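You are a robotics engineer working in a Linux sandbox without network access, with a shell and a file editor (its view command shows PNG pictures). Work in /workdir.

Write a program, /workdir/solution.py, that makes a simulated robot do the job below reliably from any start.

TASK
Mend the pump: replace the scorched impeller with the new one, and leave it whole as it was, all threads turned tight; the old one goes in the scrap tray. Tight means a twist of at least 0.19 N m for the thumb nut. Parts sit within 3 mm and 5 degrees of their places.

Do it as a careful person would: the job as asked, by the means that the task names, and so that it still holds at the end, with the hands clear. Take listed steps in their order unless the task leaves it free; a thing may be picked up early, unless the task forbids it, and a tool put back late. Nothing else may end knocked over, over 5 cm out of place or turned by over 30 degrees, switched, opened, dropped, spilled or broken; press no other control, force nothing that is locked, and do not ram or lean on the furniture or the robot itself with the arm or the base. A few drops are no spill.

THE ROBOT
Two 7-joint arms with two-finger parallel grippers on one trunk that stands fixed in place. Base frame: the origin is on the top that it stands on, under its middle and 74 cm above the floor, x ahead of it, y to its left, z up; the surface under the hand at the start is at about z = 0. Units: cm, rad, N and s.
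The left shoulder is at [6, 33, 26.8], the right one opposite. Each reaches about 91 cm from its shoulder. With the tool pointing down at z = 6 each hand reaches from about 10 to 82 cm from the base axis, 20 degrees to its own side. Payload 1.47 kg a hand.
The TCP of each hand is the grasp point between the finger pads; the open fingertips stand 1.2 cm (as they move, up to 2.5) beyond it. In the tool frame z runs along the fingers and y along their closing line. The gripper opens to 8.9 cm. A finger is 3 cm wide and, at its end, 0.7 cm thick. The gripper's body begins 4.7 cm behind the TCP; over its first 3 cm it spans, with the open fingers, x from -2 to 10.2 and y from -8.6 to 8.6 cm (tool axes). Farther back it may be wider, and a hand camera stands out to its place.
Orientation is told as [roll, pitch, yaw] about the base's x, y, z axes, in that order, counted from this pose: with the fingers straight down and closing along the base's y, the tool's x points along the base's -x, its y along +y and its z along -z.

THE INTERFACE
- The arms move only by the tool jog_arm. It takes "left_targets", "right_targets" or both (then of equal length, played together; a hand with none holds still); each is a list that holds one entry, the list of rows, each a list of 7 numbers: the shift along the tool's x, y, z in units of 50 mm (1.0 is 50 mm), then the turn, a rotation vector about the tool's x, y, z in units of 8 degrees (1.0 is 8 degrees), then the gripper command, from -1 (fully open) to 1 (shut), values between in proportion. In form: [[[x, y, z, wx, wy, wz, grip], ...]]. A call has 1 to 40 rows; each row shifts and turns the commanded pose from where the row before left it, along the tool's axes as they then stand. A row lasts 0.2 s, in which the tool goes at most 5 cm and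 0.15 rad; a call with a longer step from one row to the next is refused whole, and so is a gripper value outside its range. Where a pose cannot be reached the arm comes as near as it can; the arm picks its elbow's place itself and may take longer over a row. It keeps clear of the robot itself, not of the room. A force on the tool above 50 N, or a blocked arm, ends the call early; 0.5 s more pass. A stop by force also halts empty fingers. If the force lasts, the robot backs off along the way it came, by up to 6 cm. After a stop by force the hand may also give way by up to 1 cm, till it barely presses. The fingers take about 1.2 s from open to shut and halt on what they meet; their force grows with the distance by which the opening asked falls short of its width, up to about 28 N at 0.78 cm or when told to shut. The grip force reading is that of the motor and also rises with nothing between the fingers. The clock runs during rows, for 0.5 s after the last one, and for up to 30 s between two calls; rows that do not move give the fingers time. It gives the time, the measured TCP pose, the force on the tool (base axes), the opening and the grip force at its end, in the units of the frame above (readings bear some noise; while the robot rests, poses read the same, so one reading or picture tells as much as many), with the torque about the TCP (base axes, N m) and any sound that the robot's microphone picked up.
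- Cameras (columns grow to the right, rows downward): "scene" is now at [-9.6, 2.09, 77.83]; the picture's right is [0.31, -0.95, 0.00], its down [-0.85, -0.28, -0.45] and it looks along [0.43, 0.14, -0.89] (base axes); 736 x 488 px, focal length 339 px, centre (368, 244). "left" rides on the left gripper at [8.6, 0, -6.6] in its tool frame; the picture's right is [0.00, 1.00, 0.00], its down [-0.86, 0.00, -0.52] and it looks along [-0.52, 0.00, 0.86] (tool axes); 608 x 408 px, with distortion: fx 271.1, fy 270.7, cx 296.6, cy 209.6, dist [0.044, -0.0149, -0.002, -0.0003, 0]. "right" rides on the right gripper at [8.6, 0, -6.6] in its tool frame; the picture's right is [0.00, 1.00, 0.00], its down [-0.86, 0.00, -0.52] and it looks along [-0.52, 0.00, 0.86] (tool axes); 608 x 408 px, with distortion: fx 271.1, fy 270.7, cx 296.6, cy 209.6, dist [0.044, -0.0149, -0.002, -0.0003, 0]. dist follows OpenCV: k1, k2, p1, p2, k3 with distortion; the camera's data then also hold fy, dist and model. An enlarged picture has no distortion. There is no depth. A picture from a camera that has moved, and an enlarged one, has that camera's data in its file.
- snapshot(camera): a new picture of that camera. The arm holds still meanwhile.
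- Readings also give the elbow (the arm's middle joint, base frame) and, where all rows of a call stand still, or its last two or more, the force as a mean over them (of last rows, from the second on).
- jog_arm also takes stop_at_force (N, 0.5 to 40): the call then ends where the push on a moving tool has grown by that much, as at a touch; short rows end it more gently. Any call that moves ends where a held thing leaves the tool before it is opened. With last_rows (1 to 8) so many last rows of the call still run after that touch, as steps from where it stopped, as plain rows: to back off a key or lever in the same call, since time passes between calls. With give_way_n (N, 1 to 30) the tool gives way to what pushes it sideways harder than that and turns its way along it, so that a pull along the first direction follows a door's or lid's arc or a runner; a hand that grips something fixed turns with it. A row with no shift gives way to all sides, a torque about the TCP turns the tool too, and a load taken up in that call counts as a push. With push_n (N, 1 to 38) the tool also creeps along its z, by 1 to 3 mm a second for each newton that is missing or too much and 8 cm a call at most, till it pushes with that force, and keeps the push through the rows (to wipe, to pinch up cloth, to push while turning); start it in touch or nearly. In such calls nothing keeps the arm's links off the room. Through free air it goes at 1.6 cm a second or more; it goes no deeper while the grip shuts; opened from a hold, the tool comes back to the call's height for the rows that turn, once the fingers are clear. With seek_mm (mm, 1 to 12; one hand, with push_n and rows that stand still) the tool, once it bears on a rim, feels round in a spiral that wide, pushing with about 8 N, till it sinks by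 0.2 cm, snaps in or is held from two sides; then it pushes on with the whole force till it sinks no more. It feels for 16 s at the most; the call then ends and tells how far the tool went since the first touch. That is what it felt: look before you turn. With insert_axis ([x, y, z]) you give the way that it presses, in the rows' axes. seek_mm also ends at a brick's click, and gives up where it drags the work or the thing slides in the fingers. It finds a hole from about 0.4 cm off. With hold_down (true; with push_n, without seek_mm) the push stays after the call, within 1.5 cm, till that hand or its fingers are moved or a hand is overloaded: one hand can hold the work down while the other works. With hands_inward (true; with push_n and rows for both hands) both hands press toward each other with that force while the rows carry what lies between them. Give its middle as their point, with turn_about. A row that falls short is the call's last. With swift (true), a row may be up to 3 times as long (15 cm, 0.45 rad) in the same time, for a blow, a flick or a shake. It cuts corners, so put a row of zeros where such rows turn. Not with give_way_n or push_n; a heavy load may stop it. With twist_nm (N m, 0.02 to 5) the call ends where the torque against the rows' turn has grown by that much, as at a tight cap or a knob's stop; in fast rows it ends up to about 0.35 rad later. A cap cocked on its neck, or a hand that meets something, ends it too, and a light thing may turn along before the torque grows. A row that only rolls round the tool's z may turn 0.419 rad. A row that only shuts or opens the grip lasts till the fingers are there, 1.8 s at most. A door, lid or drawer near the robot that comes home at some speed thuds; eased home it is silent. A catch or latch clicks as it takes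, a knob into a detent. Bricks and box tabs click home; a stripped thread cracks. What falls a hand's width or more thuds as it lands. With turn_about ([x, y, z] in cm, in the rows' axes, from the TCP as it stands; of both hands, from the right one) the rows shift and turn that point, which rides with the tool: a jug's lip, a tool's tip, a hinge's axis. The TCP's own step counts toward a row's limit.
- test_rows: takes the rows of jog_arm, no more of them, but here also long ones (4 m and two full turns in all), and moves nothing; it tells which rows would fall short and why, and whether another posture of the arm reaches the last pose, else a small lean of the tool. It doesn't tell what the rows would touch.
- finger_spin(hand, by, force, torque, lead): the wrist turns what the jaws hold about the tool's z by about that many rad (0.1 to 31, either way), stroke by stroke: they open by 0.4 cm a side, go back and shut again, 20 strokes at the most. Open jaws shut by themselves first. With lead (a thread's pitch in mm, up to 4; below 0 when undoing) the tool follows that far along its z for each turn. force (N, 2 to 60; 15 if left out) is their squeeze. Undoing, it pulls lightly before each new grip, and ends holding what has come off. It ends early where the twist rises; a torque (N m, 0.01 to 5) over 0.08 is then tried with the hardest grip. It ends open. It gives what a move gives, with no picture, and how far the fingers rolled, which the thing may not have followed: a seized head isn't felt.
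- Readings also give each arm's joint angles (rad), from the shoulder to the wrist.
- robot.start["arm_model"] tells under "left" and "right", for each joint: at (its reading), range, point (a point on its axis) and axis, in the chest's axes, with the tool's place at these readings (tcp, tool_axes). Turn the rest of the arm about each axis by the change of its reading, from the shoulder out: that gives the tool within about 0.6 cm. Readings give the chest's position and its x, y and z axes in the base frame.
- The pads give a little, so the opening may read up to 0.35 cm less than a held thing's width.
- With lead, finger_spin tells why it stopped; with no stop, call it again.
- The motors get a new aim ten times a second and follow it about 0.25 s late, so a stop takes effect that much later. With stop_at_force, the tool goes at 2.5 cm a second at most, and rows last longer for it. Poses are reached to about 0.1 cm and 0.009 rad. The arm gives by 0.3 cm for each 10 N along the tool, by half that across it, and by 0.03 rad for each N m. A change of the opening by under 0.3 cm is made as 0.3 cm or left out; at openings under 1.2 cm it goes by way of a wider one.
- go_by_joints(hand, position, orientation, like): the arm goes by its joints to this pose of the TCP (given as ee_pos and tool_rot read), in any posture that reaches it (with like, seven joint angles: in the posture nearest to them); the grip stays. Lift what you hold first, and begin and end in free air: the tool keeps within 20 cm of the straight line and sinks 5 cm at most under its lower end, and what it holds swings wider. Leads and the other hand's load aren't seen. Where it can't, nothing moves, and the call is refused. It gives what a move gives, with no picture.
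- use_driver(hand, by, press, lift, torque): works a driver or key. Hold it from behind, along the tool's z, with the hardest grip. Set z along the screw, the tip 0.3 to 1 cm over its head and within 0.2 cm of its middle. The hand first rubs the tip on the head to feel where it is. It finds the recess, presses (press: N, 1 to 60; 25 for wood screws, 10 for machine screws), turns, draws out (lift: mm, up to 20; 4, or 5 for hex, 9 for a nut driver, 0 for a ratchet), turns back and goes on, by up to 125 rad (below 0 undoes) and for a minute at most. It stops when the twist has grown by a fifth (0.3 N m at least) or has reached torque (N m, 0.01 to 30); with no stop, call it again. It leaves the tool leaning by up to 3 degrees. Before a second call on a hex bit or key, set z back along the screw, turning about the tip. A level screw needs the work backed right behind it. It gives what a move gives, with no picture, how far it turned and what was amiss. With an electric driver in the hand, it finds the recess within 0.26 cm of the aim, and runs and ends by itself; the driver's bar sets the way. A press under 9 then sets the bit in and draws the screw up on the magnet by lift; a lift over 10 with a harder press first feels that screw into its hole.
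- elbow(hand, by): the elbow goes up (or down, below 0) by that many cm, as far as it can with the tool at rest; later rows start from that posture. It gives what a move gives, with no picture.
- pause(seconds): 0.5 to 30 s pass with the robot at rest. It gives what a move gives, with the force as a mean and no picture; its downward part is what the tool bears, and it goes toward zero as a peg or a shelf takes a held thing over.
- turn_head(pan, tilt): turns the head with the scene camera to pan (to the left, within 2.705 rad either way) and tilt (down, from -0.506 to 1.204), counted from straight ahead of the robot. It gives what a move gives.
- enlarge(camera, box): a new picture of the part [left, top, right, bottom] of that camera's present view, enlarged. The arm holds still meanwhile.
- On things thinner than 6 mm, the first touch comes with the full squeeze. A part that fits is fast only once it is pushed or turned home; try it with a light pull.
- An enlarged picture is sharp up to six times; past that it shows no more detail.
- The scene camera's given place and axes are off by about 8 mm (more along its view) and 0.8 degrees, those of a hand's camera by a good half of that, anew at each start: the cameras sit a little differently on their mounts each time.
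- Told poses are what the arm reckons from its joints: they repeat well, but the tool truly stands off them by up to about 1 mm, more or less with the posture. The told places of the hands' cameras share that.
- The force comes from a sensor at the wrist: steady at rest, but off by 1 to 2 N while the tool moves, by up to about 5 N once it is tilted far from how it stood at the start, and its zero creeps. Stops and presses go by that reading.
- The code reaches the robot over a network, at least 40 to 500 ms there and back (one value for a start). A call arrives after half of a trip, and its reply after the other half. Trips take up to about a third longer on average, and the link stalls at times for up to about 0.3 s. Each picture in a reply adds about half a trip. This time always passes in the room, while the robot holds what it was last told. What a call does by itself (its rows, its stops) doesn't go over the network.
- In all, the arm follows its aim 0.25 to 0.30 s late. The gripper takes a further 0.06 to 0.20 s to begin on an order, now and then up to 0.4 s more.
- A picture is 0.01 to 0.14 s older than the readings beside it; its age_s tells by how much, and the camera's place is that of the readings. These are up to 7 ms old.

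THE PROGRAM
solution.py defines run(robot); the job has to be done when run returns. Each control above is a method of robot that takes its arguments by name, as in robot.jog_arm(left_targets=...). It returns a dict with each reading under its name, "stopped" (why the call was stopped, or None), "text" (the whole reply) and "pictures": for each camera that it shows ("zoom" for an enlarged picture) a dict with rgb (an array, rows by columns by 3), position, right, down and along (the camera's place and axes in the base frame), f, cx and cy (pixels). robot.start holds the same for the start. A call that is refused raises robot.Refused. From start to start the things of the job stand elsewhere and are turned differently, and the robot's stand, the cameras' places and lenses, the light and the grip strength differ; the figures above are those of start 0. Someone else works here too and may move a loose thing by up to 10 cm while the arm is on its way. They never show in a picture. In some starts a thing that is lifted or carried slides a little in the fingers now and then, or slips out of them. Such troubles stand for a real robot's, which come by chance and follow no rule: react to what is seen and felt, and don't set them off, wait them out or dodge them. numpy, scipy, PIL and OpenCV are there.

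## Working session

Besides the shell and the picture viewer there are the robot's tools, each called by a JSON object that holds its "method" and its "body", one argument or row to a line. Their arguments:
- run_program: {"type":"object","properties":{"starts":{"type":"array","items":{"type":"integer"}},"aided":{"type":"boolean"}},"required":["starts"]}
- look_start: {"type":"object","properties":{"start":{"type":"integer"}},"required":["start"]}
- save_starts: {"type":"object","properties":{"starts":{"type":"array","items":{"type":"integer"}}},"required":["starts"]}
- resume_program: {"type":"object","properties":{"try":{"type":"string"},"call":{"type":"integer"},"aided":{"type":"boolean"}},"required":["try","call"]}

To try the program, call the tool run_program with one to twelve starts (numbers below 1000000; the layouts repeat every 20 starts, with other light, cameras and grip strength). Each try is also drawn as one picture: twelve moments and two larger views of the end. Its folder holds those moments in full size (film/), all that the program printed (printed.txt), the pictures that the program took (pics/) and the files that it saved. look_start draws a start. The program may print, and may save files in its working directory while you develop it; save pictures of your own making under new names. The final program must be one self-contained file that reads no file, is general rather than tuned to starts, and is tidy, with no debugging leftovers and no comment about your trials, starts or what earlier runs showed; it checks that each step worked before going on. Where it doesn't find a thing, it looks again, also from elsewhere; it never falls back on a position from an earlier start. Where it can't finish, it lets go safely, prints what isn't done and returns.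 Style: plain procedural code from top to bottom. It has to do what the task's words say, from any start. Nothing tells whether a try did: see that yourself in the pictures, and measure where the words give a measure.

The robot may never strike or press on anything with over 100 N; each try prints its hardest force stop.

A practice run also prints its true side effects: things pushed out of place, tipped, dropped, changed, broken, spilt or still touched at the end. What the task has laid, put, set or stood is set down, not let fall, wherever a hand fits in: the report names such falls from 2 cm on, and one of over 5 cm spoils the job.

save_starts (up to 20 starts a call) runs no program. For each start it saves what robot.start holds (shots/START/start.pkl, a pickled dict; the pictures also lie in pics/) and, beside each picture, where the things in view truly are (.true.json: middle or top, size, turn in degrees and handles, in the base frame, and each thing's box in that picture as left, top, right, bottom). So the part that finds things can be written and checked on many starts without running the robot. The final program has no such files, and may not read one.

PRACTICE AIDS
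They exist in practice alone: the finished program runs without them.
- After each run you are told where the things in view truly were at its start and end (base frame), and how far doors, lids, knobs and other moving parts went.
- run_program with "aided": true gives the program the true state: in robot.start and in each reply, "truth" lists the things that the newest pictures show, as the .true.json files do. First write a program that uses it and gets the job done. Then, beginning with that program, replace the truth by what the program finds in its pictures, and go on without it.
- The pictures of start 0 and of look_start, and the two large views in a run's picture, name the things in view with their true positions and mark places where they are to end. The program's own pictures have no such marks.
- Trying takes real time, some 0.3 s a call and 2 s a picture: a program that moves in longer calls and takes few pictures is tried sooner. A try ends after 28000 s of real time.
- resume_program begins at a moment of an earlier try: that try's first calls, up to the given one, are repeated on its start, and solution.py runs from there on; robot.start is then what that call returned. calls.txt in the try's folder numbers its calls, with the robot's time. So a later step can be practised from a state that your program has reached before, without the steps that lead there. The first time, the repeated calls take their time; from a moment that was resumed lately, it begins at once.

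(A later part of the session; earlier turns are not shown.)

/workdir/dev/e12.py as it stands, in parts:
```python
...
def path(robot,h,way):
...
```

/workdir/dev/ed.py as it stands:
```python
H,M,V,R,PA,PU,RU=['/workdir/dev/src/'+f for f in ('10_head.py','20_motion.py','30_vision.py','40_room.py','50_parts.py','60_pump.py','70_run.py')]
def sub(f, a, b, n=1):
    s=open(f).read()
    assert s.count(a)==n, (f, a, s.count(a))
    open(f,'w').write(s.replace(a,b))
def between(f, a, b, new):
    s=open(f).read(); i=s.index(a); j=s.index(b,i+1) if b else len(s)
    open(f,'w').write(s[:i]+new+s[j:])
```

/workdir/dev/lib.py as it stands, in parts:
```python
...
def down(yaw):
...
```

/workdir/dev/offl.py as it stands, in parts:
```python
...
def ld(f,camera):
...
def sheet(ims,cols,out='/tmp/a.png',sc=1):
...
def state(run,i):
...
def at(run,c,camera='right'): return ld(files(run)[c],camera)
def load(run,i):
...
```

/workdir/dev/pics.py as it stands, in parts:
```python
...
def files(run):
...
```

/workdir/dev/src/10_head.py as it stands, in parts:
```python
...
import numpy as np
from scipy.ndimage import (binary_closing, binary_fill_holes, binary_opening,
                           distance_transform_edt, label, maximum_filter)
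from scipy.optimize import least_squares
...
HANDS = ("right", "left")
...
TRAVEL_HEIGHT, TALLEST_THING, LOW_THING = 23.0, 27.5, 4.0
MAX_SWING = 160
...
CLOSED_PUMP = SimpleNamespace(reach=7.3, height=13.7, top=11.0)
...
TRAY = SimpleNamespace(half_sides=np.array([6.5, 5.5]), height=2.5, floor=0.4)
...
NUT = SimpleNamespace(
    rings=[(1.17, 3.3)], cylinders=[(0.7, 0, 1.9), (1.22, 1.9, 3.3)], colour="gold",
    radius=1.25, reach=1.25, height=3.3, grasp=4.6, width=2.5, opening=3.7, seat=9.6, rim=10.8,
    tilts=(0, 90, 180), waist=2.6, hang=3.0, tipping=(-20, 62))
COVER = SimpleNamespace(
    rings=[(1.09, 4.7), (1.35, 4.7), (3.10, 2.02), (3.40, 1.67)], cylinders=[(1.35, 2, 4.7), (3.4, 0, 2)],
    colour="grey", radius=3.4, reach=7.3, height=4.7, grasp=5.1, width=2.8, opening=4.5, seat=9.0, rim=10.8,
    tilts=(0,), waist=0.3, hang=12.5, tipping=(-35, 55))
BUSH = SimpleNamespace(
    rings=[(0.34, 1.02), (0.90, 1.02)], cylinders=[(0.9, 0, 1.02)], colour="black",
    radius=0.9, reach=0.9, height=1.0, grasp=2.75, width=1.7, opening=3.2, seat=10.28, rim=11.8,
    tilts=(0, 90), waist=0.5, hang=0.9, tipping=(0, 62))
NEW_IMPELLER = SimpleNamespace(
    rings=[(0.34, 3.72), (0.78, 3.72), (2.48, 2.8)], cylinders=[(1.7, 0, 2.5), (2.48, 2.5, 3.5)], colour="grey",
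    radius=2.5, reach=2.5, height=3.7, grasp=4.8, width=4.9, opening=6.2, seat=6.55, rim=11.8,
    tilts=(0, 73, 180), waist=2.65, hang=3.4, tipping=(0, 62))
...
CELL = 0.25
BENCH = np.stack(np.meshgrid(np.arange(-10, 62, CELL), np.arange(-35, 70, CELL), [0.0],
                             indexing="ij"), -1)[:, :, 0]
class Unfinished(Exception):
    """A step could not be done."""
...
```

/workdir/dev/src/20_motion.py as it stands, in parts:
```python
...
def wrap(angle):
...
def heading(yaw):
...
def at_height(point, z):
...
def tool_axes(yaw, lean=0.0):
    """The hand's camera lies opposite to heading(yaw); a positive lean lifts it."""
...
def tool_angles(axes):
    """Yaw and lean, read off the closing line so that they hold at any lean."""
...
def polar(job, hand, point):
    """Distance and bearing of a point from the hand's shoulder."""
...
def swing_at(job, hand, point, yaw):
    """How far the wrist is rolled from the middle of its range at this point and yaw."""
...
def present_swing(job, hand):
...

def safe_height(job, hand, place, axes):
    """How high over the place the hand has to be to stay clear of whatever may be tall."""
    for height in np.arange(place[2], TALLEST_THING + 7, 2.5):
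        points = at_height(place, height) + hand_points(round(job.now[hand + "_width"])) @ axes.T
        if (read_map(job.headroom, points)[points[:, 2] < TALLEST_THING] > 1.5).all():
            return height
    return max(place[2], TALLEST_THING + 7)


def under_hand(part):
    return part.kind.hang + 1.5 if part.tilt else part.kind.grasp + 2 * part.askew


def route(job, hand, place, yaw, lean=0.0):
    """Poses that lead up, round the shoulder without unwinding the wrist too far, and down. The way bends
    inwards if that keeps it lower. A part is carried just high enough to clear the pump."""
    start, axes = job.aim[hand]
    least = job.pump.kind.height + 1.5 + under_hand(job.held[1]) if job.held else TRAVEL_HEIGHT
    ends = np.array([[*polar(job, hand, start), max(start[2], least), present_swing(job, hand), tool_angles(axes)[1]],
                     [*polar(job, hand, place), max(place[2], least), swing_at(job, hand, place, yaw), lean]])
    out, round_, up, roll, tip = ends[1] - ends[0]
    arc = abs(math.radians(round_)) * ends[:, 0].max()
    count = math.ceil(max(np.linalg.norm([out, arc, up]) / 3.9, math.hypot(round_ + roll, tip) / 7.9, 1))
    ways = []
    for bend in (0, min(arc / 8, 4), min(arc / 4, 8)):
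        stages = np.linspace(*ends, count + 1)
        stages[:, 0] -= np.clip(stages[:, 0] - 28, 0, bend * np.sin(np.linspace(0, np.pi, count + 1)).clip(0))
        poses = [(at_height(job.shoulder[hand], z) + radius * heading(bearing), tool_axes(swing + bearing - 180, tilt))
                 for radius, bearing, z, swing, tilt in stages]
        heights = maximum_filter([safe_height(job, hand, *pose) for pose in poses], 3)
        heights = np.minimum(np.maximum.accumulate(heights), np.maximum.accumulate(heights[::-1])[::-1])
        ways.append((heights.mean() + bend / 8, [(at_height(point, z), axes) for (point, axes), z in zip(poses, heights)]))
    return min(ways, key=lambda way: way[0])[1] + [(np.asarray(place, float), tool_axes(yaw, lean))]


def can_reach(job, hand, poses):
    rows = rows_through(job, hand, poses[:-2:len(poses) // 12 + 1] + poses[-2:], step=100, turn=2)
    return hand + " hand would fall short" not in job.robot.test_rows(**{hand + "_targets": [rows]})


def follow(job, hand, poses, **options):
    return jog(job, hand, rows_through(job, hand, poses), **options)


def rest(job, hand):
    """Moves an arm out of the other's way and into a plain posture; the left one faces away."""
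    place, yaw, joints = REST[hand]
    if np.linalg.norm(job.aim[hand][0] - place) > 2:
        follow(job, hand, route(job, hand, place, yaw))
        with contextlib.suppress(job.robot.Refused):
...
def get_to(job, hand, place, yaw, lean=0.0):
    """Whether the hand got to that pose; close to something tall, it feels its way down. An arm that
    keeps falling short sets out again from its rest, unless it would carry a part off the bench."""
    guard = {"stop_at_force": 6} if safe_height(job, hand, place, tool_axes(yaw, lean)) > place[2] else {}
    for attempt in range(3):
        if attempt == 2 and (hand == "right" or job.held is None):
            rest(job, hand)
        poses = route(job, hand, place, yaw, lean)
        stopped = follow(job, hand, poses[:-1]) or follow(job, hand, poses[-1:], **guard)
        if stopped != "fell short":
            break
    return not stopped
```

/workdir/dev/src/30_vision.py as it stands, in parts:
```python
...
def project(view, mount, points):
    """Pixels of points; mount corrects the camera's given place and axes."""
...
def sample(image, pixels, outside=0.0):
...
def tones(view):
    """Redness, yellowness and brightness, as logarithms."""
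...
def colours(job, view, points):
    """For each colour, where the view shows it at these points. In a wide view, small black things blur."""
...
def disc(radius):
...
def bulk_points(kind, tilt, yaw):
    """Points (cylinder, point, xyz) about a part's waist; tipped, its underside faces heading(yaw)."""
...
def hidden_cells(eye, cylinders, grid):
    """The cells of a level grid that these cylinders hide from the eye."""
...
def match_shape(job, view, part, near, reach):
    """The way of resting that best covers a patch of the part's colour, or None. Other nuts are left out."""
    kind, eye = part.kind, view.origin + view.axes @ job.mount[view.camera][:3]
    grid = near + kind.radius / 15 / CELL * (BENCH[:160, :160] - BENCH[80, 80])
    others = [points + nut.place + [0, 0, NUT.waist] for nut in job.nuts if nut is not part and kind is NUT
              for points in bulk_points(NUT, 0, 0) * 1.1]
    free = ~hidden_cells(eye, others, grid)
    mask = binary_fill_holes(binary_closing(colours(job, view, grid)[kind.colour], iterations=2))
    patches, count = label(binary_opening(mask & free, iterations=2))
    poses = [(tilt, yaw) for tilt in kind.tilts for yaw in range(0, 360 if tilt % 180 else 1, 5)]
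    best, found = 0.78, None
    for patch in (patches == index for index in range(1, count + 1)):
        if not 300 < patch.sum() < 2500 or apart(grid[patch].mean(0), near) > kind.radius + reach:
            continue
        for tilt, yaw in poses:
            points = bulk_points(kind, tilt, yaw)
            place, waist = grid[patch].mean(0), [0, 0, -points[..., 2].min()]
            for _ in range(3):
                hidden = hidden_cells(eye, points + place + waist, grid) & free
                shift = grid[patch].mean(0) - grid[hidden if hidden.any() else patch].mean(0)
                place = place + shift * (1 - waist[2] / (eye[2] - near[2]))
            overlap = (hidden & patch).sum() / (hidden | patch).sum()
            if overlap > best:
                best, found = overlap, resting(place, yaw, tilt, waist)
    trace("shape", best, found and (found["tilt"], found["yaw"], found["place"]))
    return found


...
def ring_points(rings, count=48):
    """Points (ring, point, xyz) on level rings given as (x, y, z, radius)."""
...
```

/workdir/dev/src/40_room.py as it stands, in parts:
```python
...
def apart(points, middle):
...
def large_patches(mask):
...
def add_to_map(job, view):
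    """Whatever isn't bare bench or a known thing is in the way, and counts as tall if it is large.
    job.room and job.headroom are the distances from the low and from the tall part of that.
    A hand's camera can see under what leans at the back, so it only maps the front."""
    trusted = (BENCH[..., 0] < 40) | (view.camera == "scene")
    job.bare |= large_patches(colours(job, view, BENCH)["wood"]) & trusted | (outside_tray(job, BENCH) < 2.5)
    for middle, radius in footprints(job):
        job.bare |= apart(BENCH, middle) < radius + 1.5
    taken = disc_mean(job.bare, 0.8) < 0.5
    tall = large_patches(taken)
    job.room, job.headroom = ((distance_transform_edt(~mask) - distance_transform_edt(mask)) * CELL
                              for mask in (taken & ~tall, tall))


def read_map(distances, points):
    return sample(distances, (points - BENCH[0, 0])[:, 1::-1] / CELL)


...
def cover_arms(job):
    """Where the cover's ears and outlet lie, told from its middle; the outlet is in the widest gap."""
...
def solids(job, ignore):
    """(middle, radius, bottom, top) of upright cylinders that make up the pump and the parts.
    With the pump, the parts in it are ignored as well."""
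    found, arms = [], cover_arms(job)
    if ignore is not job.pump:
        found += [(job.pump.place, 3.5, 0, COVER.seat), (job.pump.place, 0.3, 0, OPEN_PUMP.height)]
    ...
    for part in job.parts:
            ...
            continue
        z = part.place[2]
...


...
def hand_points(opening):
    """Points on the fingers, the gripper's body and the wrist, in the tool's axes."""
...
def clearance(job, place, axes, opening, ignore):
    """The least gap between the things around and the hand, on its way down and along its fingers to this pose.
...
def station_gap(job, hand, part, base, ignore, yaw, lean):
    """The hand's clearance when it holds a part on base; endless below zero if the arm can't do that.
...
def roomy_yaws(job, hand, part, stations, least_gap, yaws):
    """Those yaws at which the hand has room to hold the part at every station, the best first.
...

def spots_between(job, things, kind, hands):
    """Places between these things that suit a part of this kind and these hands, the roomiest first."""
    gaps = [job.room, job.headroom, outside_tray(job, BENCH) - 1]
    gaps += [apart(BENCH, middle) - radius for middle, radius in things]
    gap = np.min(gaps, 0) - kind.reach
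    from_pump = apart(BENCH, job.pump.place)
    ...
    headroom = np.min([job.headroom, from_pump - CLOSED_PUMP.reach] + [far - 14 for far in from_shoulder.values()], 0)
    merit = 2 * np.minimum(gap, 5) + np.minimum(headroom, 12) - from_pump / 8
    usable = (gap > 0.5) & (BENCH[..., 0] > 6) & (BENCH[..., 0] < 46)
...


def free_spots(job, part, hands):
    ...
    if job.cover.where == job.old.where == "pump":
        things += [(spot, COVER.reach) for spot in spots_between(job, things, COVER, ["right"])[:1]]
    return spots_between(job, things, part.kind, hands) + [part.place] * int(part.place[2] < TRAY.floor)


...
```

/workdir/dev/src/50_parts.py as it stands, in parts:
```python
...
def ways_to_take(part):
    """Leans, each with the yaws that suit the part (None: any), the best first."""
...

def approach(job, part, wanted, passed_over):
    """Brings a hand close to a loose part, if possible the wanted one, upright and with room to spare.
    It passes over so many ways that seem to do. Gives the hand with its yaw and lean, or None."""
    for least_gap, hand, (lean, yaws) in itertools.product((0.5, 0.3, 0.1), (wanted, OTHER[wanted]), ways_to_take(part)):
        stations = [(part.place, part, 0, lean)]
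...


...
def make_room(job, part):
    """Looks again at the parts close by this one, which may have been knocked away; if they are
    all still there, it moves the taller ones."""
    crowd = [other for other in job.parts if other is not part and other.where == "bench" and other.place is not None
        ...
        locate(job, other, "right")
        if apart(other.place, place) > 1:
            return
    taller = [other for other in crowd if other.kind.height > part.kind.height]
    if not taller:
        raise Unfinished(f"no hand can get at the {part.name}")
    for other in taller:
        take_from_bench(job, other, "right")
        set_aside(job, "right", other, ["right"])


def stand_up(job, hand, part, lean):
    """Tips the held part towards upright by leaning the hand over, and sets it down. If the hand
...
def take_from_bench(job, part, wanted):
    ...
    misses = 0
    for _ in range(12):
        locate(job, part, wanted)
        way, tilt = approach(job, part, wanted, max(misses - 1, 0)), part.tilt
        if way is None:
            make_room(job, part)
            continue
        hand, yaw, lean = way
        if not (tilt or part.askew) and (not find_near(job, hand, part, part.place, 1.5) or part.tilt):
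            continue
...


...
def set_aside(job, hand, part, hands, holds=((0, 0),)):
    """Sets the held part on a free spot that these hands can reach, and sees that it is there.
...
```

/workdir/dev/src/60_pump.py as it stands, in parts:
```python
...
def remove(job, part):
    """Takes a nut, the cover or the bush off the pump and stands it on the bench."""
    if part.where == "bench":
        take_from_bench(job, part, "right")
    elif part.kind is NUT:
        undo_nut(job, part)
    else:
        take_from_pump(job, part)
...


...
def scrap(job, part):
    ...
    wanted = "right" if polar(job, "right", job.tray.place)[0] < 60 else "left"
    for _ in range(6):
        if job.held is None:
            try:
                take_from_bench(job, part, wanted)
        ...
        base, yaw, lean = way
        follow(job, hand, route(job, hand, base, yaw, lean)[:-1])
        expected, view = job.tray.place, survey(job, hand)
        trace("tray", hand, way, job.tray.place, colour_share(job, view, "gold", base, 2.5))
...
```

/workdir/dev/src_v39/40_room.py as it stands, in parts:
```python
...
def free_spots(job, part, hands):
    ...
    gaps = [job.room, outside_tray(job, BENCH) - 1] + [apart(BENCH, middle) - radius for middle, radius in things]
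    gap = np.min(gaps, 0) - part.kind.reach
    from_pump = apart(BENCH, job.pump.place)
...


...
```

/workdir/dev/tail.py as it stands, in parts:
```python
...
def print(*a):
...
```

```bash
cd /workdir/dev; ./L 046_start617 100 | grep -E "SLIP|INJECT|grip|approach|set down" | tail -32;  for s in 619 620 621; do echo "## $s"; ./T 046_start$s 10 110; done; echo 614; ./T 046_start614 12 110;  python pics.py 3 0.75 046_start613:466,468 046_start618:449,450 046_start621:200,215 046_start620:615 046_start619:290 046_start614:460
```

```text
[112 181s] set down first nut -1.8 0.26
[123 202s] approach right 90 -20 90 2.16
[126 208s] grip first nut None 2.49
[134 225s] set down first nut -0.33 1.11
[145 244s] approach right 295.71 0 0 8.07
[149 251s] grip first nut None 2.55
[154 256s] INJECT first nut
[154 256s] SLIP at [ 33.52 -19.66 19.8 ] width 3.75
[174 275s] approach right 294.48 -20 180 8.79
[177 281s] grip first nut None 2.52
[185 300s] set down first nut -1.65 0.07
[196 316s] approach right 320 0 90 3.9
[199 322s] grip first nut None 2.49
[208 342s] set down first nut -1.76 0.19
[219 363s] approach right 330 -20 90 4.77
[222 370s] grip first nut None 2.49
[230 390s] set down first nut -0.18 1.42
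[241 407s] approach right 295.81 0 0 8.16
[245 413s] grip first nut None 2.55
[250 421s] SLIP at [38.64 -1.25 19.81] width 0.0
[268 436s] approach right 335 0 90 2.12
[271 441s] grip first nut None 2.43
[280 461s] set down first nut -1.79 0.24
[291 482s] approach right 90 -20 90 2.19
[294 488s] grip first nut None 2.49
[299 495s] SLIP at [38.1 3. 19.71] width 0.0
[342 561s] approach right 330 -20 90 1.74
[345 567s] grip first nut None 2.49
[350 574s] SLIP at [23.05 -7.5 19.63] width 0.0
[365 595s] approach right 130 -20 90 3.72
[368 600s] grip first nut None 2.49
[373 608s] SLIP at [25.13 -9.05 19.64] width 0.0
## 619
[241 409s] SLIP at [14.94 9.01 8.78] width 0.0
[247 414s] sight second nut [13.93 9.07 -0. 0. ] 0.65 0.9
[247 414s] shape 0.88 (90, 170, array([13.4 , 9.16, 0. ]))
[247 414s] FOUND second nut bench [13.4 9.16 0. ] 90
[247 414s] ===== 2 take off the second nut tests 52
[251 417s] sight second nut [13.84 9.11 -0. 0. ] 0.67 0.92
[251 417s] shape 0.9 (90, 170, array([13.38, 9.18, 0. ]))
[256 430s] approach right 170 -20 90 2.22
[259 435s] grip second nut None 2.48
[267 452s] set down second nut -0.19 1.16
## 620
[459 718s] SLIP at [32. 10.5 20. ] width 6.13
[465 721s] sight new impeller [33.83 11.55 0. -0. ] 0.04 0.0
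[470 724s] sight new impeller [35.27 24.95 -0. 0. ] 0.31 0.96
[474 726s] sight new impeller [21.79 -0.54 0. -0. ] 0.33 0.65
[478 728s] sight new impeller [22.27 8.17 0. -0. ] 0.44 0.46
[482 730s] sight new impeller [16.84 2.82 11.89 0. ] 0.69 0.75
[482 730s] FOUND new impeller bench [16.84 2.82 11.89] 0
[482 730s] ===== 3 take off the third nut tests 92
[486 733s] sight third nut [20.99 10.78 -0. 0. ] 0.54 1.0
[491 745s] approach right 265.52 -20 180 1.54
## 621
[81 157s] SLIP at [27.4 9.21 19.8 ] width 3.77
[87 162s] sight first nut [20.71 11.67 9.6 0. ] 0.33 0.0
[91 165s] sight first nut [25.02 9.88 -0. -0. ] 0.67 0.0
[96 170s] sight first nut [22.35 5.43 0. 0. ] 0.46 0.85
[100 175s] sight first nut [31.28 9.11 -0. 0. ] 0.1 0.99
[104 178s] sight first nut [32.07 19.07 0.4 -0. ] 0.44 1.0
[108 183s] sight first nut [24. 8.4 10.39 -0. ] 0.35 0.0
[113 188s] sight first nut [34.39 10.68 0. 0. ] 0.0 0.0
[117 192s] sight first nut [26.67 4.46 0. -0. ] 0.29 0.0
[121 196s] sight first nut [32.14 19.07 0.4 0. ] 0.38 1.0
614
[343 517s] SLIP at [28.57 2.95 17.55] width 2.96
[349 520s] sight thrust bush [28.81 2.56 10.28 -0. ] 0.52 0.0
[353 522s] sight thrust bush [28.36 0.62 9.3 -0. ] 0.36 0.01
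[358 524s] sight thrust bush [33.32 8.08 0. 0. ] 0.43 0.67
[362 526s] sight thrust bush [32.99 6.04 0. -0. ] 0.32 0.03
[366 529s] sight thrust bush [26.61 22.39 0. 0. ] 0.0 0.0
[370 532s] sight thrust bush [28.34 0.71 8.73 0. ] 0.25 0.01
[375 535s] sight thrust bush [33.31 8.05 -0. 0. ] 0.46 0.67
[379 536s] sight thrust bush [38.82 4.16 0. 0. ] 0.0 0.0
[383 538s] sight thrust bush [33.3 -2.37 0. 0. ] 0.46 0.67
[387 540s] sight thrust bush [28.24 0.92 7.9 0. ] 0.36 0.0
[394 551s] sight thrust bush [23.85 8.1 0. 0. ] 0.39 0.67
```

View /tmp/a.png

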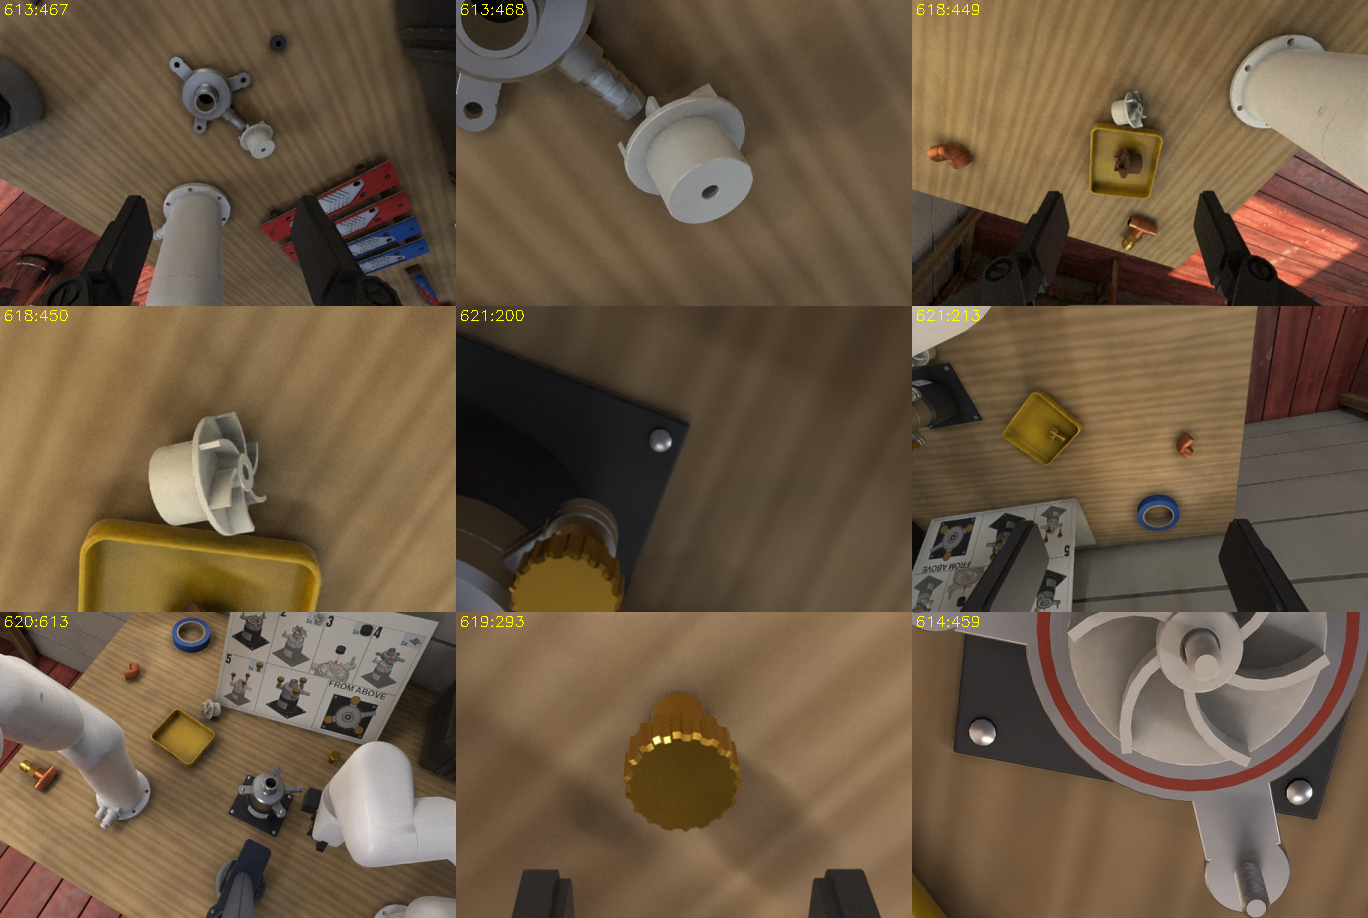

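```bash
cd /workdir/dev; cat > /tmp/t.py <<'E'
exec(open('/workdir/dev/offl.py').read())
job=load('046_start619','3'); nut=job.nuts[2]
place = nut.home + [0, 0, nut.kind.grasp]
first = polar(job, "right", place)[1] - 180 - MAX_SWING
print(place,job.aim['right'][0],job.now['right_joint angles'],[round(float(clearance(job, place, tool_axes(yaw), nut.kind.opening, job.pump)),1) for yaw in first + np.arange(0, 2 * MAX_SWING + 1, 20)])
print([(p.name,p.place,p.tilt) for p in job.parts if p.where=='bench'])
job=load('046_start618','7r'); b=job.new; print(b.place,b.yaw,job.tray)
for hand in HANDS:
  for lean,yaws in ways_to_take(b):
    print(hand,lean,[(round(y),round(float(station_gap(job,hand,b,b.place,b,y,lean)),2)) for y in roomy_yaws(job,hand,b,[(b.place,b,0,lean)],-0.3,yaws)],end=';')
E
python /tmp/t.py | sed 's/np.float..//g'; ./L 046_start619 | tail -5; tail -22 ../runs/046_start619/calls.txt | tr '\n' ';'; tail -12 ../runs/046_start618/calls.txt | tr '\n' ';'; python /tmp/m.py 046_start619:3 046_start618:7r 046_start620:3r
```

```text
[33.73 17.95 14.2 ] [17.93  1.84 10.56] [0.49, -0.183, 0.763, 2.576, 0.197, 0.709, -1.189] [0.3, 0.3, 0.2, 0.4, 0.3, 0.3, 0.3, 0.4, 0.4, 0.3, 0.3, 0.2, 0.4, 0.7, 1.8, 2.1, 1.3]
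[('first thumb nut', array([ 27.97, -12.52,   0.  ]), 0), ('second thumb nut', array([17.94,  1.7 , -0.  ]), 0), ('new impeller', array([34.5, -6.5,  0. ]), 0)]
[22.88 45.18  0.  ] 40 namespace(place=array([20.34, 53.99,  0.  ]), yaw=108.43494987487793)
right 0 [];right 0 [];right 0 [];right 0 [];right 12 [];right 12 [];right 12 [];right -12 [];right -12 [];right -12 [];right 24 [];right 24 [];right 24 [];right -24 [];right -24 [];right -24 [];right 36 [];right 36 [];right 36 [(115, -0.28)];right 48 [];right 48 [];right 48 [(295, -0.02)];left 0 [];left 0 [];left 0 [];left 0 [(115, -0.19), (295, -0.19)];left 12 [];left 12 [];left 12 [(115, -0.08)];left -12 [];left -12 [];left -12 [(295, -0.08)];left 24 [];left 24 [];left 24 [];left -24 [];left -24 [];left -24 [];left 36 [];left 36 [];left 36 [(115, -0.28)];left 48 [];left 48 [];left 48 [(295, -0.02)];[290 493s] set down second nut 0.01 2.06
[293 496s] sight second nut [17.94 1.7 -0. -0. ] 0.85 1.0
[293 496s] sight second nut down [18.42 0.93 0. 0. ] 0.25 0.58
[293 496s] ===== 3 take off the third nut tests 58
[297 496s] PRINT Stopped: the hand has no room to turn the third nut. Not done: take off the third thumb nut; take off the cover; take off t
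278 472.8 s jog_arm;279 473.1 s enlarge;280 474.3 s jog_arm;281 477.7 s jog_arm;282 479.2 s jog_arm;283 480.8 s jog_arm;284 481.8 s jog_arm;285 482.1 s enlarge;286 483.4 s test_rows;287 485.4 s jog_arm;288 486.8 s jog_arm;289 489.5 s jog_arm;290 493.3 s jog_arm;291 494.7 s jog_arm;292 496.1 s jog_arm;293 496.4 s enlarge;294 497.0 s test_rows;295 497.2 s test_rows;296 497.5 s test_rows;297 497.8 s test_rows;298 502.2 s jog_arm;299 503.2 s go_by_joints;445 647.0 s jog_arm;446 648.0 s go_by_joints;447 648.1 s test_rows;448 656.3 s jog_arm;449 656.4 s enlarge;450 656.7 s enlarge;451 657.3 s test_rows;452 658.4 s jog_arm;453 658.5 s enlarge;454 658.8 s enlarge;455 669.1 s jog_arm;456 670.3 s go_by_joints;
```

View /tmp/a.png

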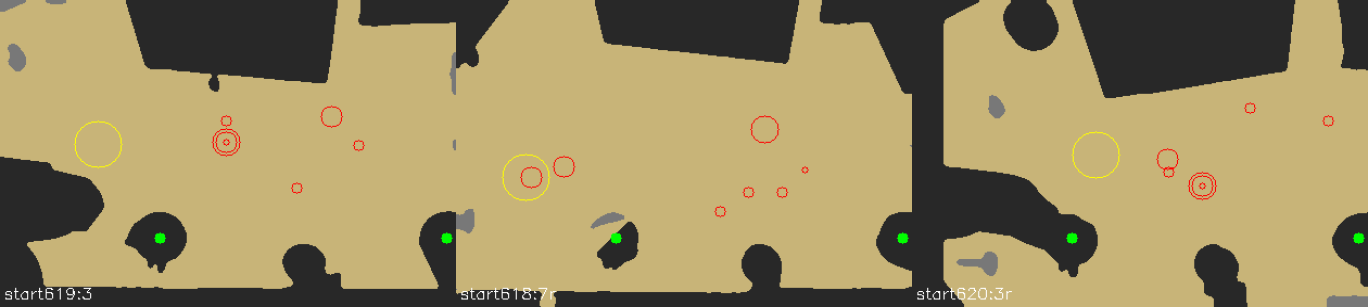

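```bash
cd /workdir/dev; cat > /tmp/t.py <<'E'
exec(open('/workdir/dev/offl.py').read())
import re,os
for d in sorted(glob.glob('/workdir/runs/044*')+glob.glob('/workdir/runs/046*')):
    run=d.split('/')[-1]
    if not os.path.exists(d+'/state3.pkl'): continue
    job=state(run,3); F=files(run); N=[];T=[]
    for l in open(d+'/log.txt'):
        m=re.match(r'\[(\d+) \d+s\] sight \w+ thumb nut\s+\[(.*?)\] (\S+) (\S+)',l)
        if m and float(m[3])>0.7 and float(m[4])>0.5 and int(m[1]) in F and len(N)<6:
            p=np.array(m[2].split(),float)[:3]; v=ld(F[int(m[1])],'right')
            pts=ring_points([(*(p+[0,0,z]),s) for s in (0.4,0.7,1.0) for z in (3.3,2.5)],24)
            N.append((sample(tones(v),project(v,job.mount['right'],pts),np.nan)-job.wood['right']).reshape(-1,3))
    if job.tray.place is None: continue
    for c in [c for c in F if c<job.n]:
        v=ld(F[c],'right')
        if v.f<320 and v.origin[2]<60:
            pts=ring_points([(*(job.tray.place+[0,0,.4]),s) for s in (1,2,3,4)],24)
            s=(sample(tones(v),project(v,job.mount['right'],pts),np.nan)-job.wood['right']).reshape(-1,3); T.append(s[s[:,1]>0.35])
    N=np.concatenate(N);T=np.concatenate(T)
    if len(T): print(run[-3:],'nut red',np.nanpercentile(N[:,0],[5,50,95]),'yel',np.nanpercentile(N[:,1],[5,50,95]),' tray red',np.nanpercentile(T[:,0],[5,50,95]),'yel',np.nanpercentile(T[:,1],[5,50,95]))
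E
python /tmp/t.py
```

```text
606 nut red [0.08 0.09 0.14] yel [0.71 0.78 0.96]  tray red [0.01 0.02 0.04] yel [0.67 0.72 0.8 ]
608 nut red [0.05 0.09 0.13] yel [0.66 0.87 1.04]  tray red [0.06 0.06 0.07] yel [0.61 0.63 0.66]
611 nut red [0.02 0.1  0.15] yel [0.64 0.83 1.04]  tray red [0.04 0.05 0.08] yel [0.82 1.03 1.17]
614 nut red [0.01 0.06 0.16] yel [0.53 0.75 0.93]  tray red [0.03 0.04 0.07] yel [0.64 0.71 0.76]
619 nut red [0.03 0.09 0.12] yel [0.58 0.73 0.9 ]  tray red [0.01 0.02 0.05] yel [0.59 0.74 0.86]
620 nut red [0.01 0.06 0.13] yel [0.68 0.73 0.88]  tray red [0.01 0.02 0.09] yel [0.39 0.57 1.01]
```

```bash
cd /workdir/dev; cp -r src src_v46; cat > /tmp/e.py <<'E'
from ed import *
between(M,'def safe_height(','def can_reach','''def under_hand(part):
    return part.kind.hang + 1.5 if part.tilt else part.kind.grasp + 2 * part.askew


def safe_height(job, hand, place, axes, things):
    """How high over the place the hand has to be for it and what it holds to pass over these solids
    and over whatever else may stand there."""
    points = hand_points(round(job.now[hand + "_width"])) @ axes.T
    if job.held and job.held[0] == hand:
        points = np.concatenate([points, *ring_points([(0, 0, -under_hand(job.held[1]), job.held[1].kind.reach)], 12)])
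    points = points + at_height(place, 0)
    tops = np.where(read_map(job.headroom, points) > 1.5, LOW_THING, TALLEST_THING - 1.5)
    for middle, radius, _, top in things:
        tops = np.maximum(tops, top * (apart(points, middle) < radius + 1.5))
    return max(place[2], (tops + 1.5 - points[:, 2]).max())


def route(job, hand, place, yaw, lean=0.0):
    """Poses that lead up, round the shoulder without unwinding the wrist too far, and down. The way bends
    inwards if that keeps it lower. A part is carried no higher than it has to be."""
    (start, axes), things = job.aim[hand], solids(job, job.held and job.held[1])
    ends = np.array([[*polar(job, hand, start), start[2], present_swing(job, hand), tool_angles(axes)[1]],
                     [*polar(job, hand, place), place[2], swing_at(job, hand, place, yaw), lean]])
    ends[:, 2] = 0 if job.held and job.held[0] == hand else np.maximum(ends[:, 2], TRAVEL_HEIGHT)
    out, round_, up, roll, tip = ends[1] - ends[0]
    arc = abs(math.radians(round_)) * ends[:, 0].max()
    count = math.ceil(max(np.linalg.norm([out, arc, up]) / 3.9, math.hypot(round_ + roll, tip) / 7.9, 1))
    ways = []
    for bend in (0, min(arc / 8, 4), min(arc / 4, 8)):
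        stages = np.linspace(*ends, count + 1)
        stages[:, 0] -= np.clip(stages[:, 0] - 28, 0, bend * np.sin(np.linspace(0, np.pi, count + 1)).clip(0))
        poses = [(at_height(job.shoulder[hand], z) + radius * heading(bearing), tool_axes(swing + bearing - 180, tilt))
                 for radius, bearing, z, swing, tilt in stages]
        heights = grey_closing(maximum_filter([safe_height(job, hand, *pose, things) for pose in poses], 3), 3)
        heights[[0, -1]] = np.maximum(heights[[0, -1]], [start[2], place[2]])
        ways.append((heights.mean() + bend / 8, [(at_height(point, z), axes) for (point, axes), z in zip(poses, heights)]))
    return min(ways, key=lambda way: way[0])[1] + [(np.asarray(place, float), tool_axes(yaw, lean))]


''')
sub(H,'''from scipy.ndimage import (binary_closing, binary_fill_holes, binary_opening,
                           distance_transform_edt, label, maximum_filter)''','''from scipy.ndimage import (binary_closing, binary_fill_holes, binary_opening,
                           distance_transform_edt, grey_closing, label, maximum_filter)''')
sub(M,'''    """Whether the hand got to that pose; close to something tall, it feels its way down. An arm that
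    keeps falling short sets out again from its rest, unless it would carry a part off the bench."""
    guard = {"stop_at_force": 6} if safe_height(job, hand, place, tool_axes(yaw, lean)) > place[2] else {}
''','''    """Whether the hand got to that pose; close to something tall, it feels its way down. An arm that
    keeps falling short sets out again from its rest, unless it would carry a part off the bench."""
    guard = {"stop_at_force": 6} if safe_height(job, hand, place, tool_axes(yaw, lean), []) > place[2] + 2 else {}
''')
sub(R,'''    found, arms = [], cover_arms(job)
''','''    if job.pump.place is None:
        return []
    found, arms = [], cover_arms(job)
''')
sub(R,'''    """Whatever isn't bare bench or a known thing is in the way, and counts as tall if it is large.''','''    """Whatever isn't bare bench or a known thing is in the way, and counts as tall if it is large and broad.''')
sub(R,'tall = large_patches(taken)','tall = large_patches(binary_opening(taken, disc(2.5)))')
sub(V,'''    """The way of resting that best covers a patch of the part's colour, or None. Other nuts are left out."""''',
'''    """The way of resting that best covers a patch of the part's colour, or None. Known things are left out."""''')
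sub(V,'''    others = [points + nut.place + [0, 0, NUT.waist] for nut in job.nuts if nut is not part and kind is NUT
              for points in bulk_points(NUT, 0, 0) * 1.1]
    free = ~hidden_cells(eye, others, grid)
''','''    others = [ring_points([(*middle[:2], z, radius + 0.1) for z in ends], 16).reshape(-1, 3)
              for middle, radius, *ends in solids(job, part)]
    free = ~hidden_cells(eye, others, grid) & (read_map(job.headroom, grid) > 0) & (read_map(job.room, grid) > -9)
''')
sub(R,'(points - BENCH[0, 0])[:, 1::-1]','(points - BENCH[0, 0])[..., 1::-1]')
sub(V,' & (read_map(job.room, grid) > -9)','')
# nearer spots
sub(R,'''def spots_between(job, things, kind, hands):
    """Places between these things that suit a part of this kind and these hands, the roomiest first."""''','''def spots_between(job, things, part, hands):
    """Places between these things that suit the part and these hands, the roomiest and nearest first."""''')
sub(R,'gap = np.min(gaps, 0) - kind.reach','gap = np.min(gaps, 0) - part.kind.reach')
sub(R,'- from_pump / 8','- apart(BENCH, part.place) / 6')
sub(R,'spots_between(job, things, COVER, ["right"])','spots_between(job, things, job.cover, ["right"])')
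sub(R,'spots_between(job, things, part.kind, hands)','spots_between(job, things, part, hands)')
# last resort
sub(PA,'''def approach(job, part, wanted, passed_over):''','''def approach(job, part, wanted, passed_over, least_gaps):''')
sub(PA,'itertools.product((0.5, 0.3, 0.1), (wanted','itertools.product(least_gaps, (wanted')
sub(PA,'''    """Looks again at the parts close by this one, which may have been knocked away; if they are
    all still there, it moves the taller ones."""''','''    """Looks again at the parts close by this one, which may have been knocked away; if they are
    all still there, it moves the taller ones. Gives whether anything has changed."""''')
sub(PA,'''        if apart(other.place, place) > 1:
            return
''','''        if apart(other.place, place) > 1:
            return True
''')
sub(PA,'''    if not taller:
        raise Unfinished(f"no hand can get at the {part.name}")
''','')
sub(PA,'''        set_aside(job, "right", other, ["right"])

''','''        set_aside(job, "right", other, ["right"])
    return bool(taller)

''')
sub(PA,'''        way, tilt = approach(job, part, wanted, max(misses - 1, 0)), part.tilt
        if way is None:
            make_room(job, part)
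            continue
        hand, yaw, lean = way
''','''        way = approach(job, part, wanted, max(misses - 1, 0), (0.5, 0.3, 0.1))
        if way is None and make_room(job, part):
            continue
        way = way or approach(job, part, wanted, max(misses - 1, 0), (-0.1, -0.3))
        if way is None:
            raise Unfinished(f"no hand can get at the {part.name}")
        (hand, yaw, lean), tilt = way, part.tilt
''')
sub(PU,'''    """Takes a nut, the cover or the bush off the pump and stands it on the bench."""
    if part.where == "bench":
''','''    """Takes a nut, the cover or the bush off the pump and stands it on the bench.
    One that has slipped stays where it lies, unless it is in the way there."""
    if part.where == "bench":
        if part.place[2] < TRAY.floor / 2 and apart(part.place, job.pump.place) > CLOSED_PUMP.reach + part.kind.reach:
            return
''')
sub(PU,'follow(job, hand, route(job, hand, base, yaw, lean)[:-1])\n        expected','get_to(job, hand, at_height(base, 18), yaw, lean)\n        expected')
sub(RU,'for _ in range(6):\n        try:\n            return step','for _ in range(12):\n        try:\n            return step')
E
PYTHONPATH=. python /tmp/e.py; grep -n "route(" src/*.py | grep -v "^src/20.*def"
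cat > /tmp/t.py <<'E'
exec(open('/workdir/dev/offl.py').read())
job=load('046_start620','slip459'); job.held=None; job.new.where='bench'; job.new.place=np.array([32,10.5,0.])
v=at('046_start620',470); add_to_map(job,at('046_start620',469) if 469 in files('046_start620') else v)
print(match_shape(job,v,job.new,np.array([35.3,24.7,0]),2.5)); ims=[v.rgb.astype(np.uint8)]
import os
f=sorted(glob.glob('/workdir/runs/046_start613/stateslip*'))[-1]; job=load('046_start613',os.path.basename(f)[5:-4]); job.held=None
for c in (468,483,554,558,576):
    v=at('046_start613',c,'right'); ims.append(v.rgb.astype(np.uint8))
    for tilts in [(0,73,180),(0,73,150,180),(0,30,73,110,130,150,180)]:
        NEW_IMPELLER.tilts=tilts; match_shape(job,v,job.new,np.array([23.5,-27.4,0]),2.5)
sheet(ims,3,sc=0.6)
E
python /tmp/t.py
```

```text
src/20_motion.py:181:        follow(job, hand, route(job, hand, place, yaw))
src/20_motion.py:194:        poses = route(job, hand, place, yaw, lean)
src/40_room.py:165:        routes = (route(job, hand, grasp_pose(part, base, yaw + turn, lean)[0], yaw + turn, lean)
src/40_room.py:208:            poses = route(job, hand, place, swing + polar(job, hand, place)[1] - 180)[:-1]
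src/50_parts.py:91:            poses = route(job, hand, place, swing + bearing - 180)[:-1]
src/60_pump.py:207:                and can_reach(job, "right", route(job, "right", place, yaw))]
shape 0.8379578246392897 (180, 0, array([35.91, 24.84,  0.  ]))
{'place': array([35.91, 24.84,  0.  ]), 'yaw': 0, 'tilt': 180, 'waist': array([0.  , 0.  , 0.85]), 'cant': array([0., 0., 0.]), 'askew': False}
shape 0.78 None
shape 0.78 None
shape 0.78 None
shape 0.78 None
shape 0.78 None
shape 0.78 None
shape 0.78 None
shape 0.78 None
shape 0.78 None
shape 0.78 None
shape 0.78 None
shape 0.78 None
shape 0.78 None
shape 0.78 None
shape 0.78 None
```

View /tmp/a.png

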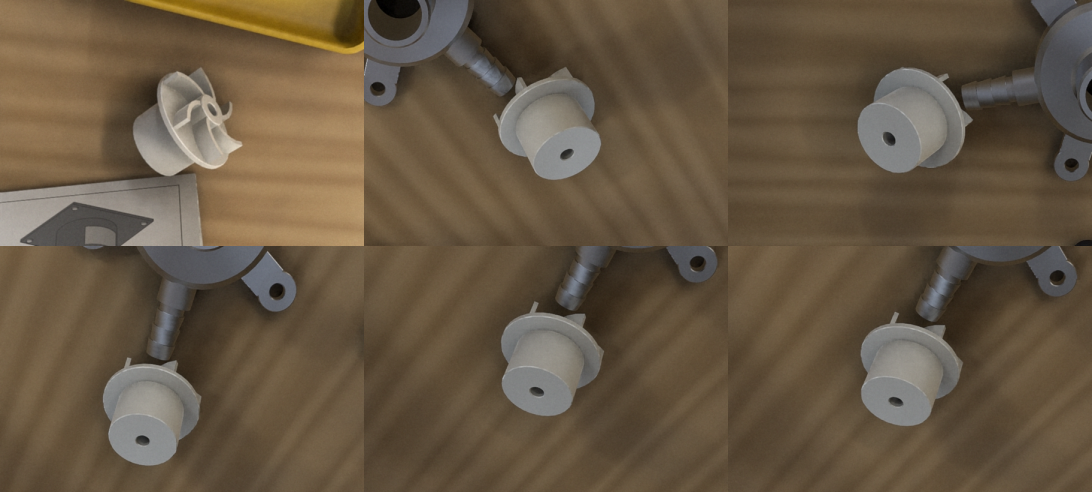

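```bash
cd /workdir/dev; cat > /tmp/t.py <<'E'
exec(open('/workdir/dev/offl.py').read())
import os
def show(job,view,part,near):
    kind, eye = part.kind, view.origin + view.axes @ job.mount[view.camera][:3]
    grid = near + kind.radius / 15 / CELL * (BENCH[:160, :160] - BENCH[80, 80])
    others = [ring_points([(*middle[:2], z, radius + 0.1) for z in ends], 16).reshape(-1, 3) for middle, radius, *ends in solids(job, part)]
    free = ~hidden_cells(eye, others, grid) & (read_map(job.headroom, grid) > 0)
    mask=colours(job, view, grid)[kind.colour]
    im=sample(view.rgb,project(view,job.mount[view.camera],grid)).astype(np.uint8)
    m=im.copy(); m[mask]=(0,255,0); m[~free]//=3
    return cv2.resize(np.hstack([im[30:130,30:130],m[30:130,30:130]]),(600,300),interpolation=0)
ims=[]
job=load('046_start620','slip459'); job.held=None; job.new.where='bench'
ims.append(show(job,at('046_start620',470),job.new,np.array([35.3,24.7,0])))
f=sorted(glob.glob('/workdir/runs/046_start613/stateslip*'))[-1]; job=load('046_start613',os.path.basename(f)[5:-4]); job.held=None
print(job.cover.place,job.cover.yaw, job.wood.keys())
for c in (468,483,554):
    ims.append(show(job,at('046_start613',c),job.new,np.array([23.5,-27.4,0])))
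cv2.imwrite('/tmp/a.png',np.vstack([np.hstack(ims[:2]),np.hstack(ims[2:])])[:,:,::-1])
E
python /tmp/t.py
```

```text
[ 21.3  -11.21   0.  ] -19.29162596670315 dict_keys(['scene', 'right'])
```

View /tmp/a.png

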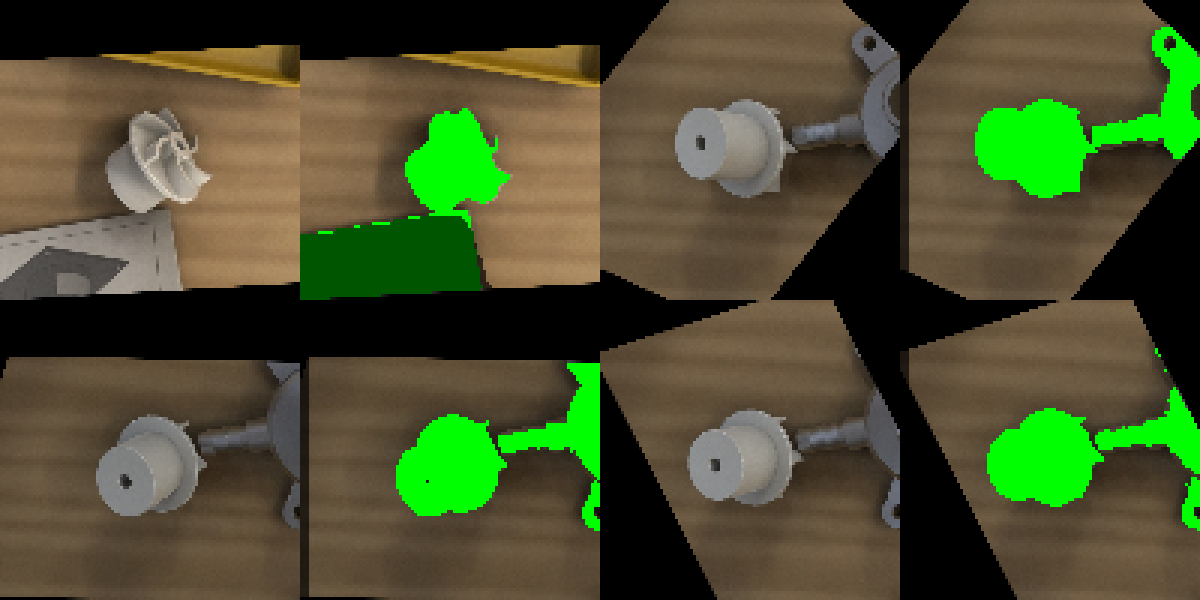

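```bash
cd /workdir/dev; cat > /tmp/e.py <<'E'
from ed import *
sub(V,'label(binary_opening(mask & free, iterations=2))','label(binary_opening(mask & free, disc(4.5 * CELL)))')
E
PYTHONPATH=. python /tmp/e.py
cat > /tmp/t.py <<'E'
exec(open('/workdir/dev/offl.py').read())
import os,re
job=load('046_start620','slip459'); job.held=None; job.new.where='bench'; job.new.place=np.array([32,10.5,0.])
v=at('046_start620',470); add_to_map(job,at('046_start620',469))
match_shape(job,v,job.new,np.array([35.3,24.7,0]),2.5)
f=sorted(glob.glob('/workdir/runs/046_start613/stateslip*'))[-1]; job=load('046_start613',os.path.basename(f)[5:-4]); job.held=None
for c in (468,483,554,558,576):
    match_shape(job,at('046_start613',c,'right'),job.new,np.array([23.5,-27.4,0]),2.5)
# regression on all earlier shape matches
OUT=[]
def trace(*a): OUT.append(a)
rows=[]
for d in sorted(glob.glob('/workdir/runs/04[346]*')):
    run=d.split('/')[-1]; F=files(run); sts=[load(run,os.path.basename(f)[5:-4]) for f in glob.glob(d+'/state*.pkl')]
    L=open(d+'/log.txt').read().split('\n')
    for i,l in enumerate(L):
        m=re.match(r'\[(\d+) \d+s\] shape (\S+) \((\d+), (\d+), array\(\[(.*?)\]',l)
        if not m or int(m[1]) not in F: continue
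        c=int(m[1]); job=max((j for j in sts if j.n<c),key=lambda j:j.n)
        part=next(p for p in job.parts if 'sight '+p.name in L[i-1]); p=np.array(m[5].split(','),float)
        v=ld(F[c],'right')
        if 'left' in job.wood and p[1]>30: continue
        OUT.clear(); match_shape(job,v,part,p,2.5); b,f=OUT[0][1:]
        same=f is not None and f[0]==int(m[3]) and (abs(wrap(f[1]-int(m[4])))<=10 or part.kind is BUSH) and apart(f[2],p)<0.3
        rows.append((float(m[2]),b,same))
        if not same: print(run[-3:],c,part.name,m[2],m[3],m[4],'->',round(b,2),f and f[:2])
rows=np.array(rows); print(len(rows),rows.mean(0))
E
python /tmp/t.py
```

```text
shape 0.841743119266055 (180, 0, array([35.87, 24.8 ,  0.  ]))
shape 0.906093906093906 (180, 0, array([ 23.46, -27.71,   0.  ]))
shape 0.8975659229208925 (73, 305, array([ 23.35, -26.52,   0.  ]))
shape 0.9009687836383208 (180, 0, array([ 23.8 , -27.44,   0.  ]))
shape 0.9026369168356998 (180, 0, array([ 23.93, -27.52,   0.  ]))
shape 0.9098277608915907 (180, 0, array([ 23.98, -27.57,   0.  ]))
403 595 thrust bush 0.78 90 80 -> 0.78 None
406 743 third thumb nut 0.94 0 0 -> 0.94 (180, 0)
406 772 third thumb nut 0.93 0 0 -> 0.94 (180, 0)
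409 400 old impeller 0.86 73 175 -> 0.8 (73, 180)
409 432 old impeller 0.9 180 0 -> 0.78 None
410 558 thrust bush 0.86 90 10 -> 0.78 None
411 242 third thumb nut 0.95 0 0 -> 0.93 (180, 0)
601 403 second thumb nut 0.93 0 0 -> 0.91 (180, 0)
603 259 third thumb nut 0.93 0 0 -> 0.91 (180, 0)
608 455 third thumb nut 0.94 0 0 -> 0.92 (180, 0)
611 142 first thumb nut 0.94 0 0 -> 0.93 (180, 0)
611 667 third thumb nut 0.93 0 0 -> 0.94 (180, 0)
612 511 old impeller 0.81 73 275 -> 0.78 None
612 592 old impeller 0.87 180 0 -> 0.78 None
612 600 old impeller 0.88 73 280 -> 0.81 (73, 240)
612 604 old impeller 0.84 73 275 -> 0.78 None
612 835 first thumb nut 0.93 0 0 -> 0.93 (180, 0)
612 975 second thumb nut 0.93 0 0 -> 0.92 (180, 0)
614 486 thrust bush 0.83 90 90 -> 0.87 (90, 185)
614 507 thrust bush 0.82 90 270 -> 0.87 (90, 180)
614 569 thrust bush 0.82 90 265 -> 0.89 (90, 185)
614 601 thrust bush 0.81 90 85 -> 0.88 (90, 185)
614 634 thrust bush 0.8 90 265 -> 0.88 (90, 185)
614 672 thrust bush 0.8 90 90 -> 0.83 (0, 0)
614 824 thrust bush 0.8 90 270 -> 0.84 (0, 0)
614 976 thrust bush 0.81 90 90 -> 0.83 (90, 185)
614 1168 thrust bush 0.83 90 90 -> 0.85 (90, 10)
614 1189 thrust bush 0.81 0 0 -> 0.85 (90, 355)
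614 1322 thrust bush 0.82 90 90 -> 0.85 (90, 180)
614 1521 thrust bush 0.8 90 90 -> 0.83 (0, 0)
615 759 first thumb nut 0.94 0 0 -> 0.93 (180, 0)
615 993 third thumb nut 0.93 0 0 -> 0.93 (180, 0)
615 997 third thumb nut 0.93 0 0 -> 0.92 (180, 0)
616 322 old impeller 0.94 0 0 -> 0.78 None
616 331 old impeller 0.93 0 0 -> 0.78 None
616 340 old impeller 0.92 0 0 -> 0.78 None
616 354 old impeller 0.95 73 230 -> 0.81 (73, 230)
616 580 second thumb nut 0.95 0 0 -> 0.93 (180, 0)
618 312 old impeller 0.84 180 0 -> 0.84 (73, 85)
618 317 old impeller 0.84 180 0 -> 0.84 (73, 315)
618 335 old impeller 0.84 180 0 -> 0.87 (73, 90)
618 371 old impeller 0.8 180 0 -> 0.79 (180, 0)
620 603 third thumb nut 0.94 0 0 -> 0.93 (180, 0)
222 [0.9  0.89 0.81]
```

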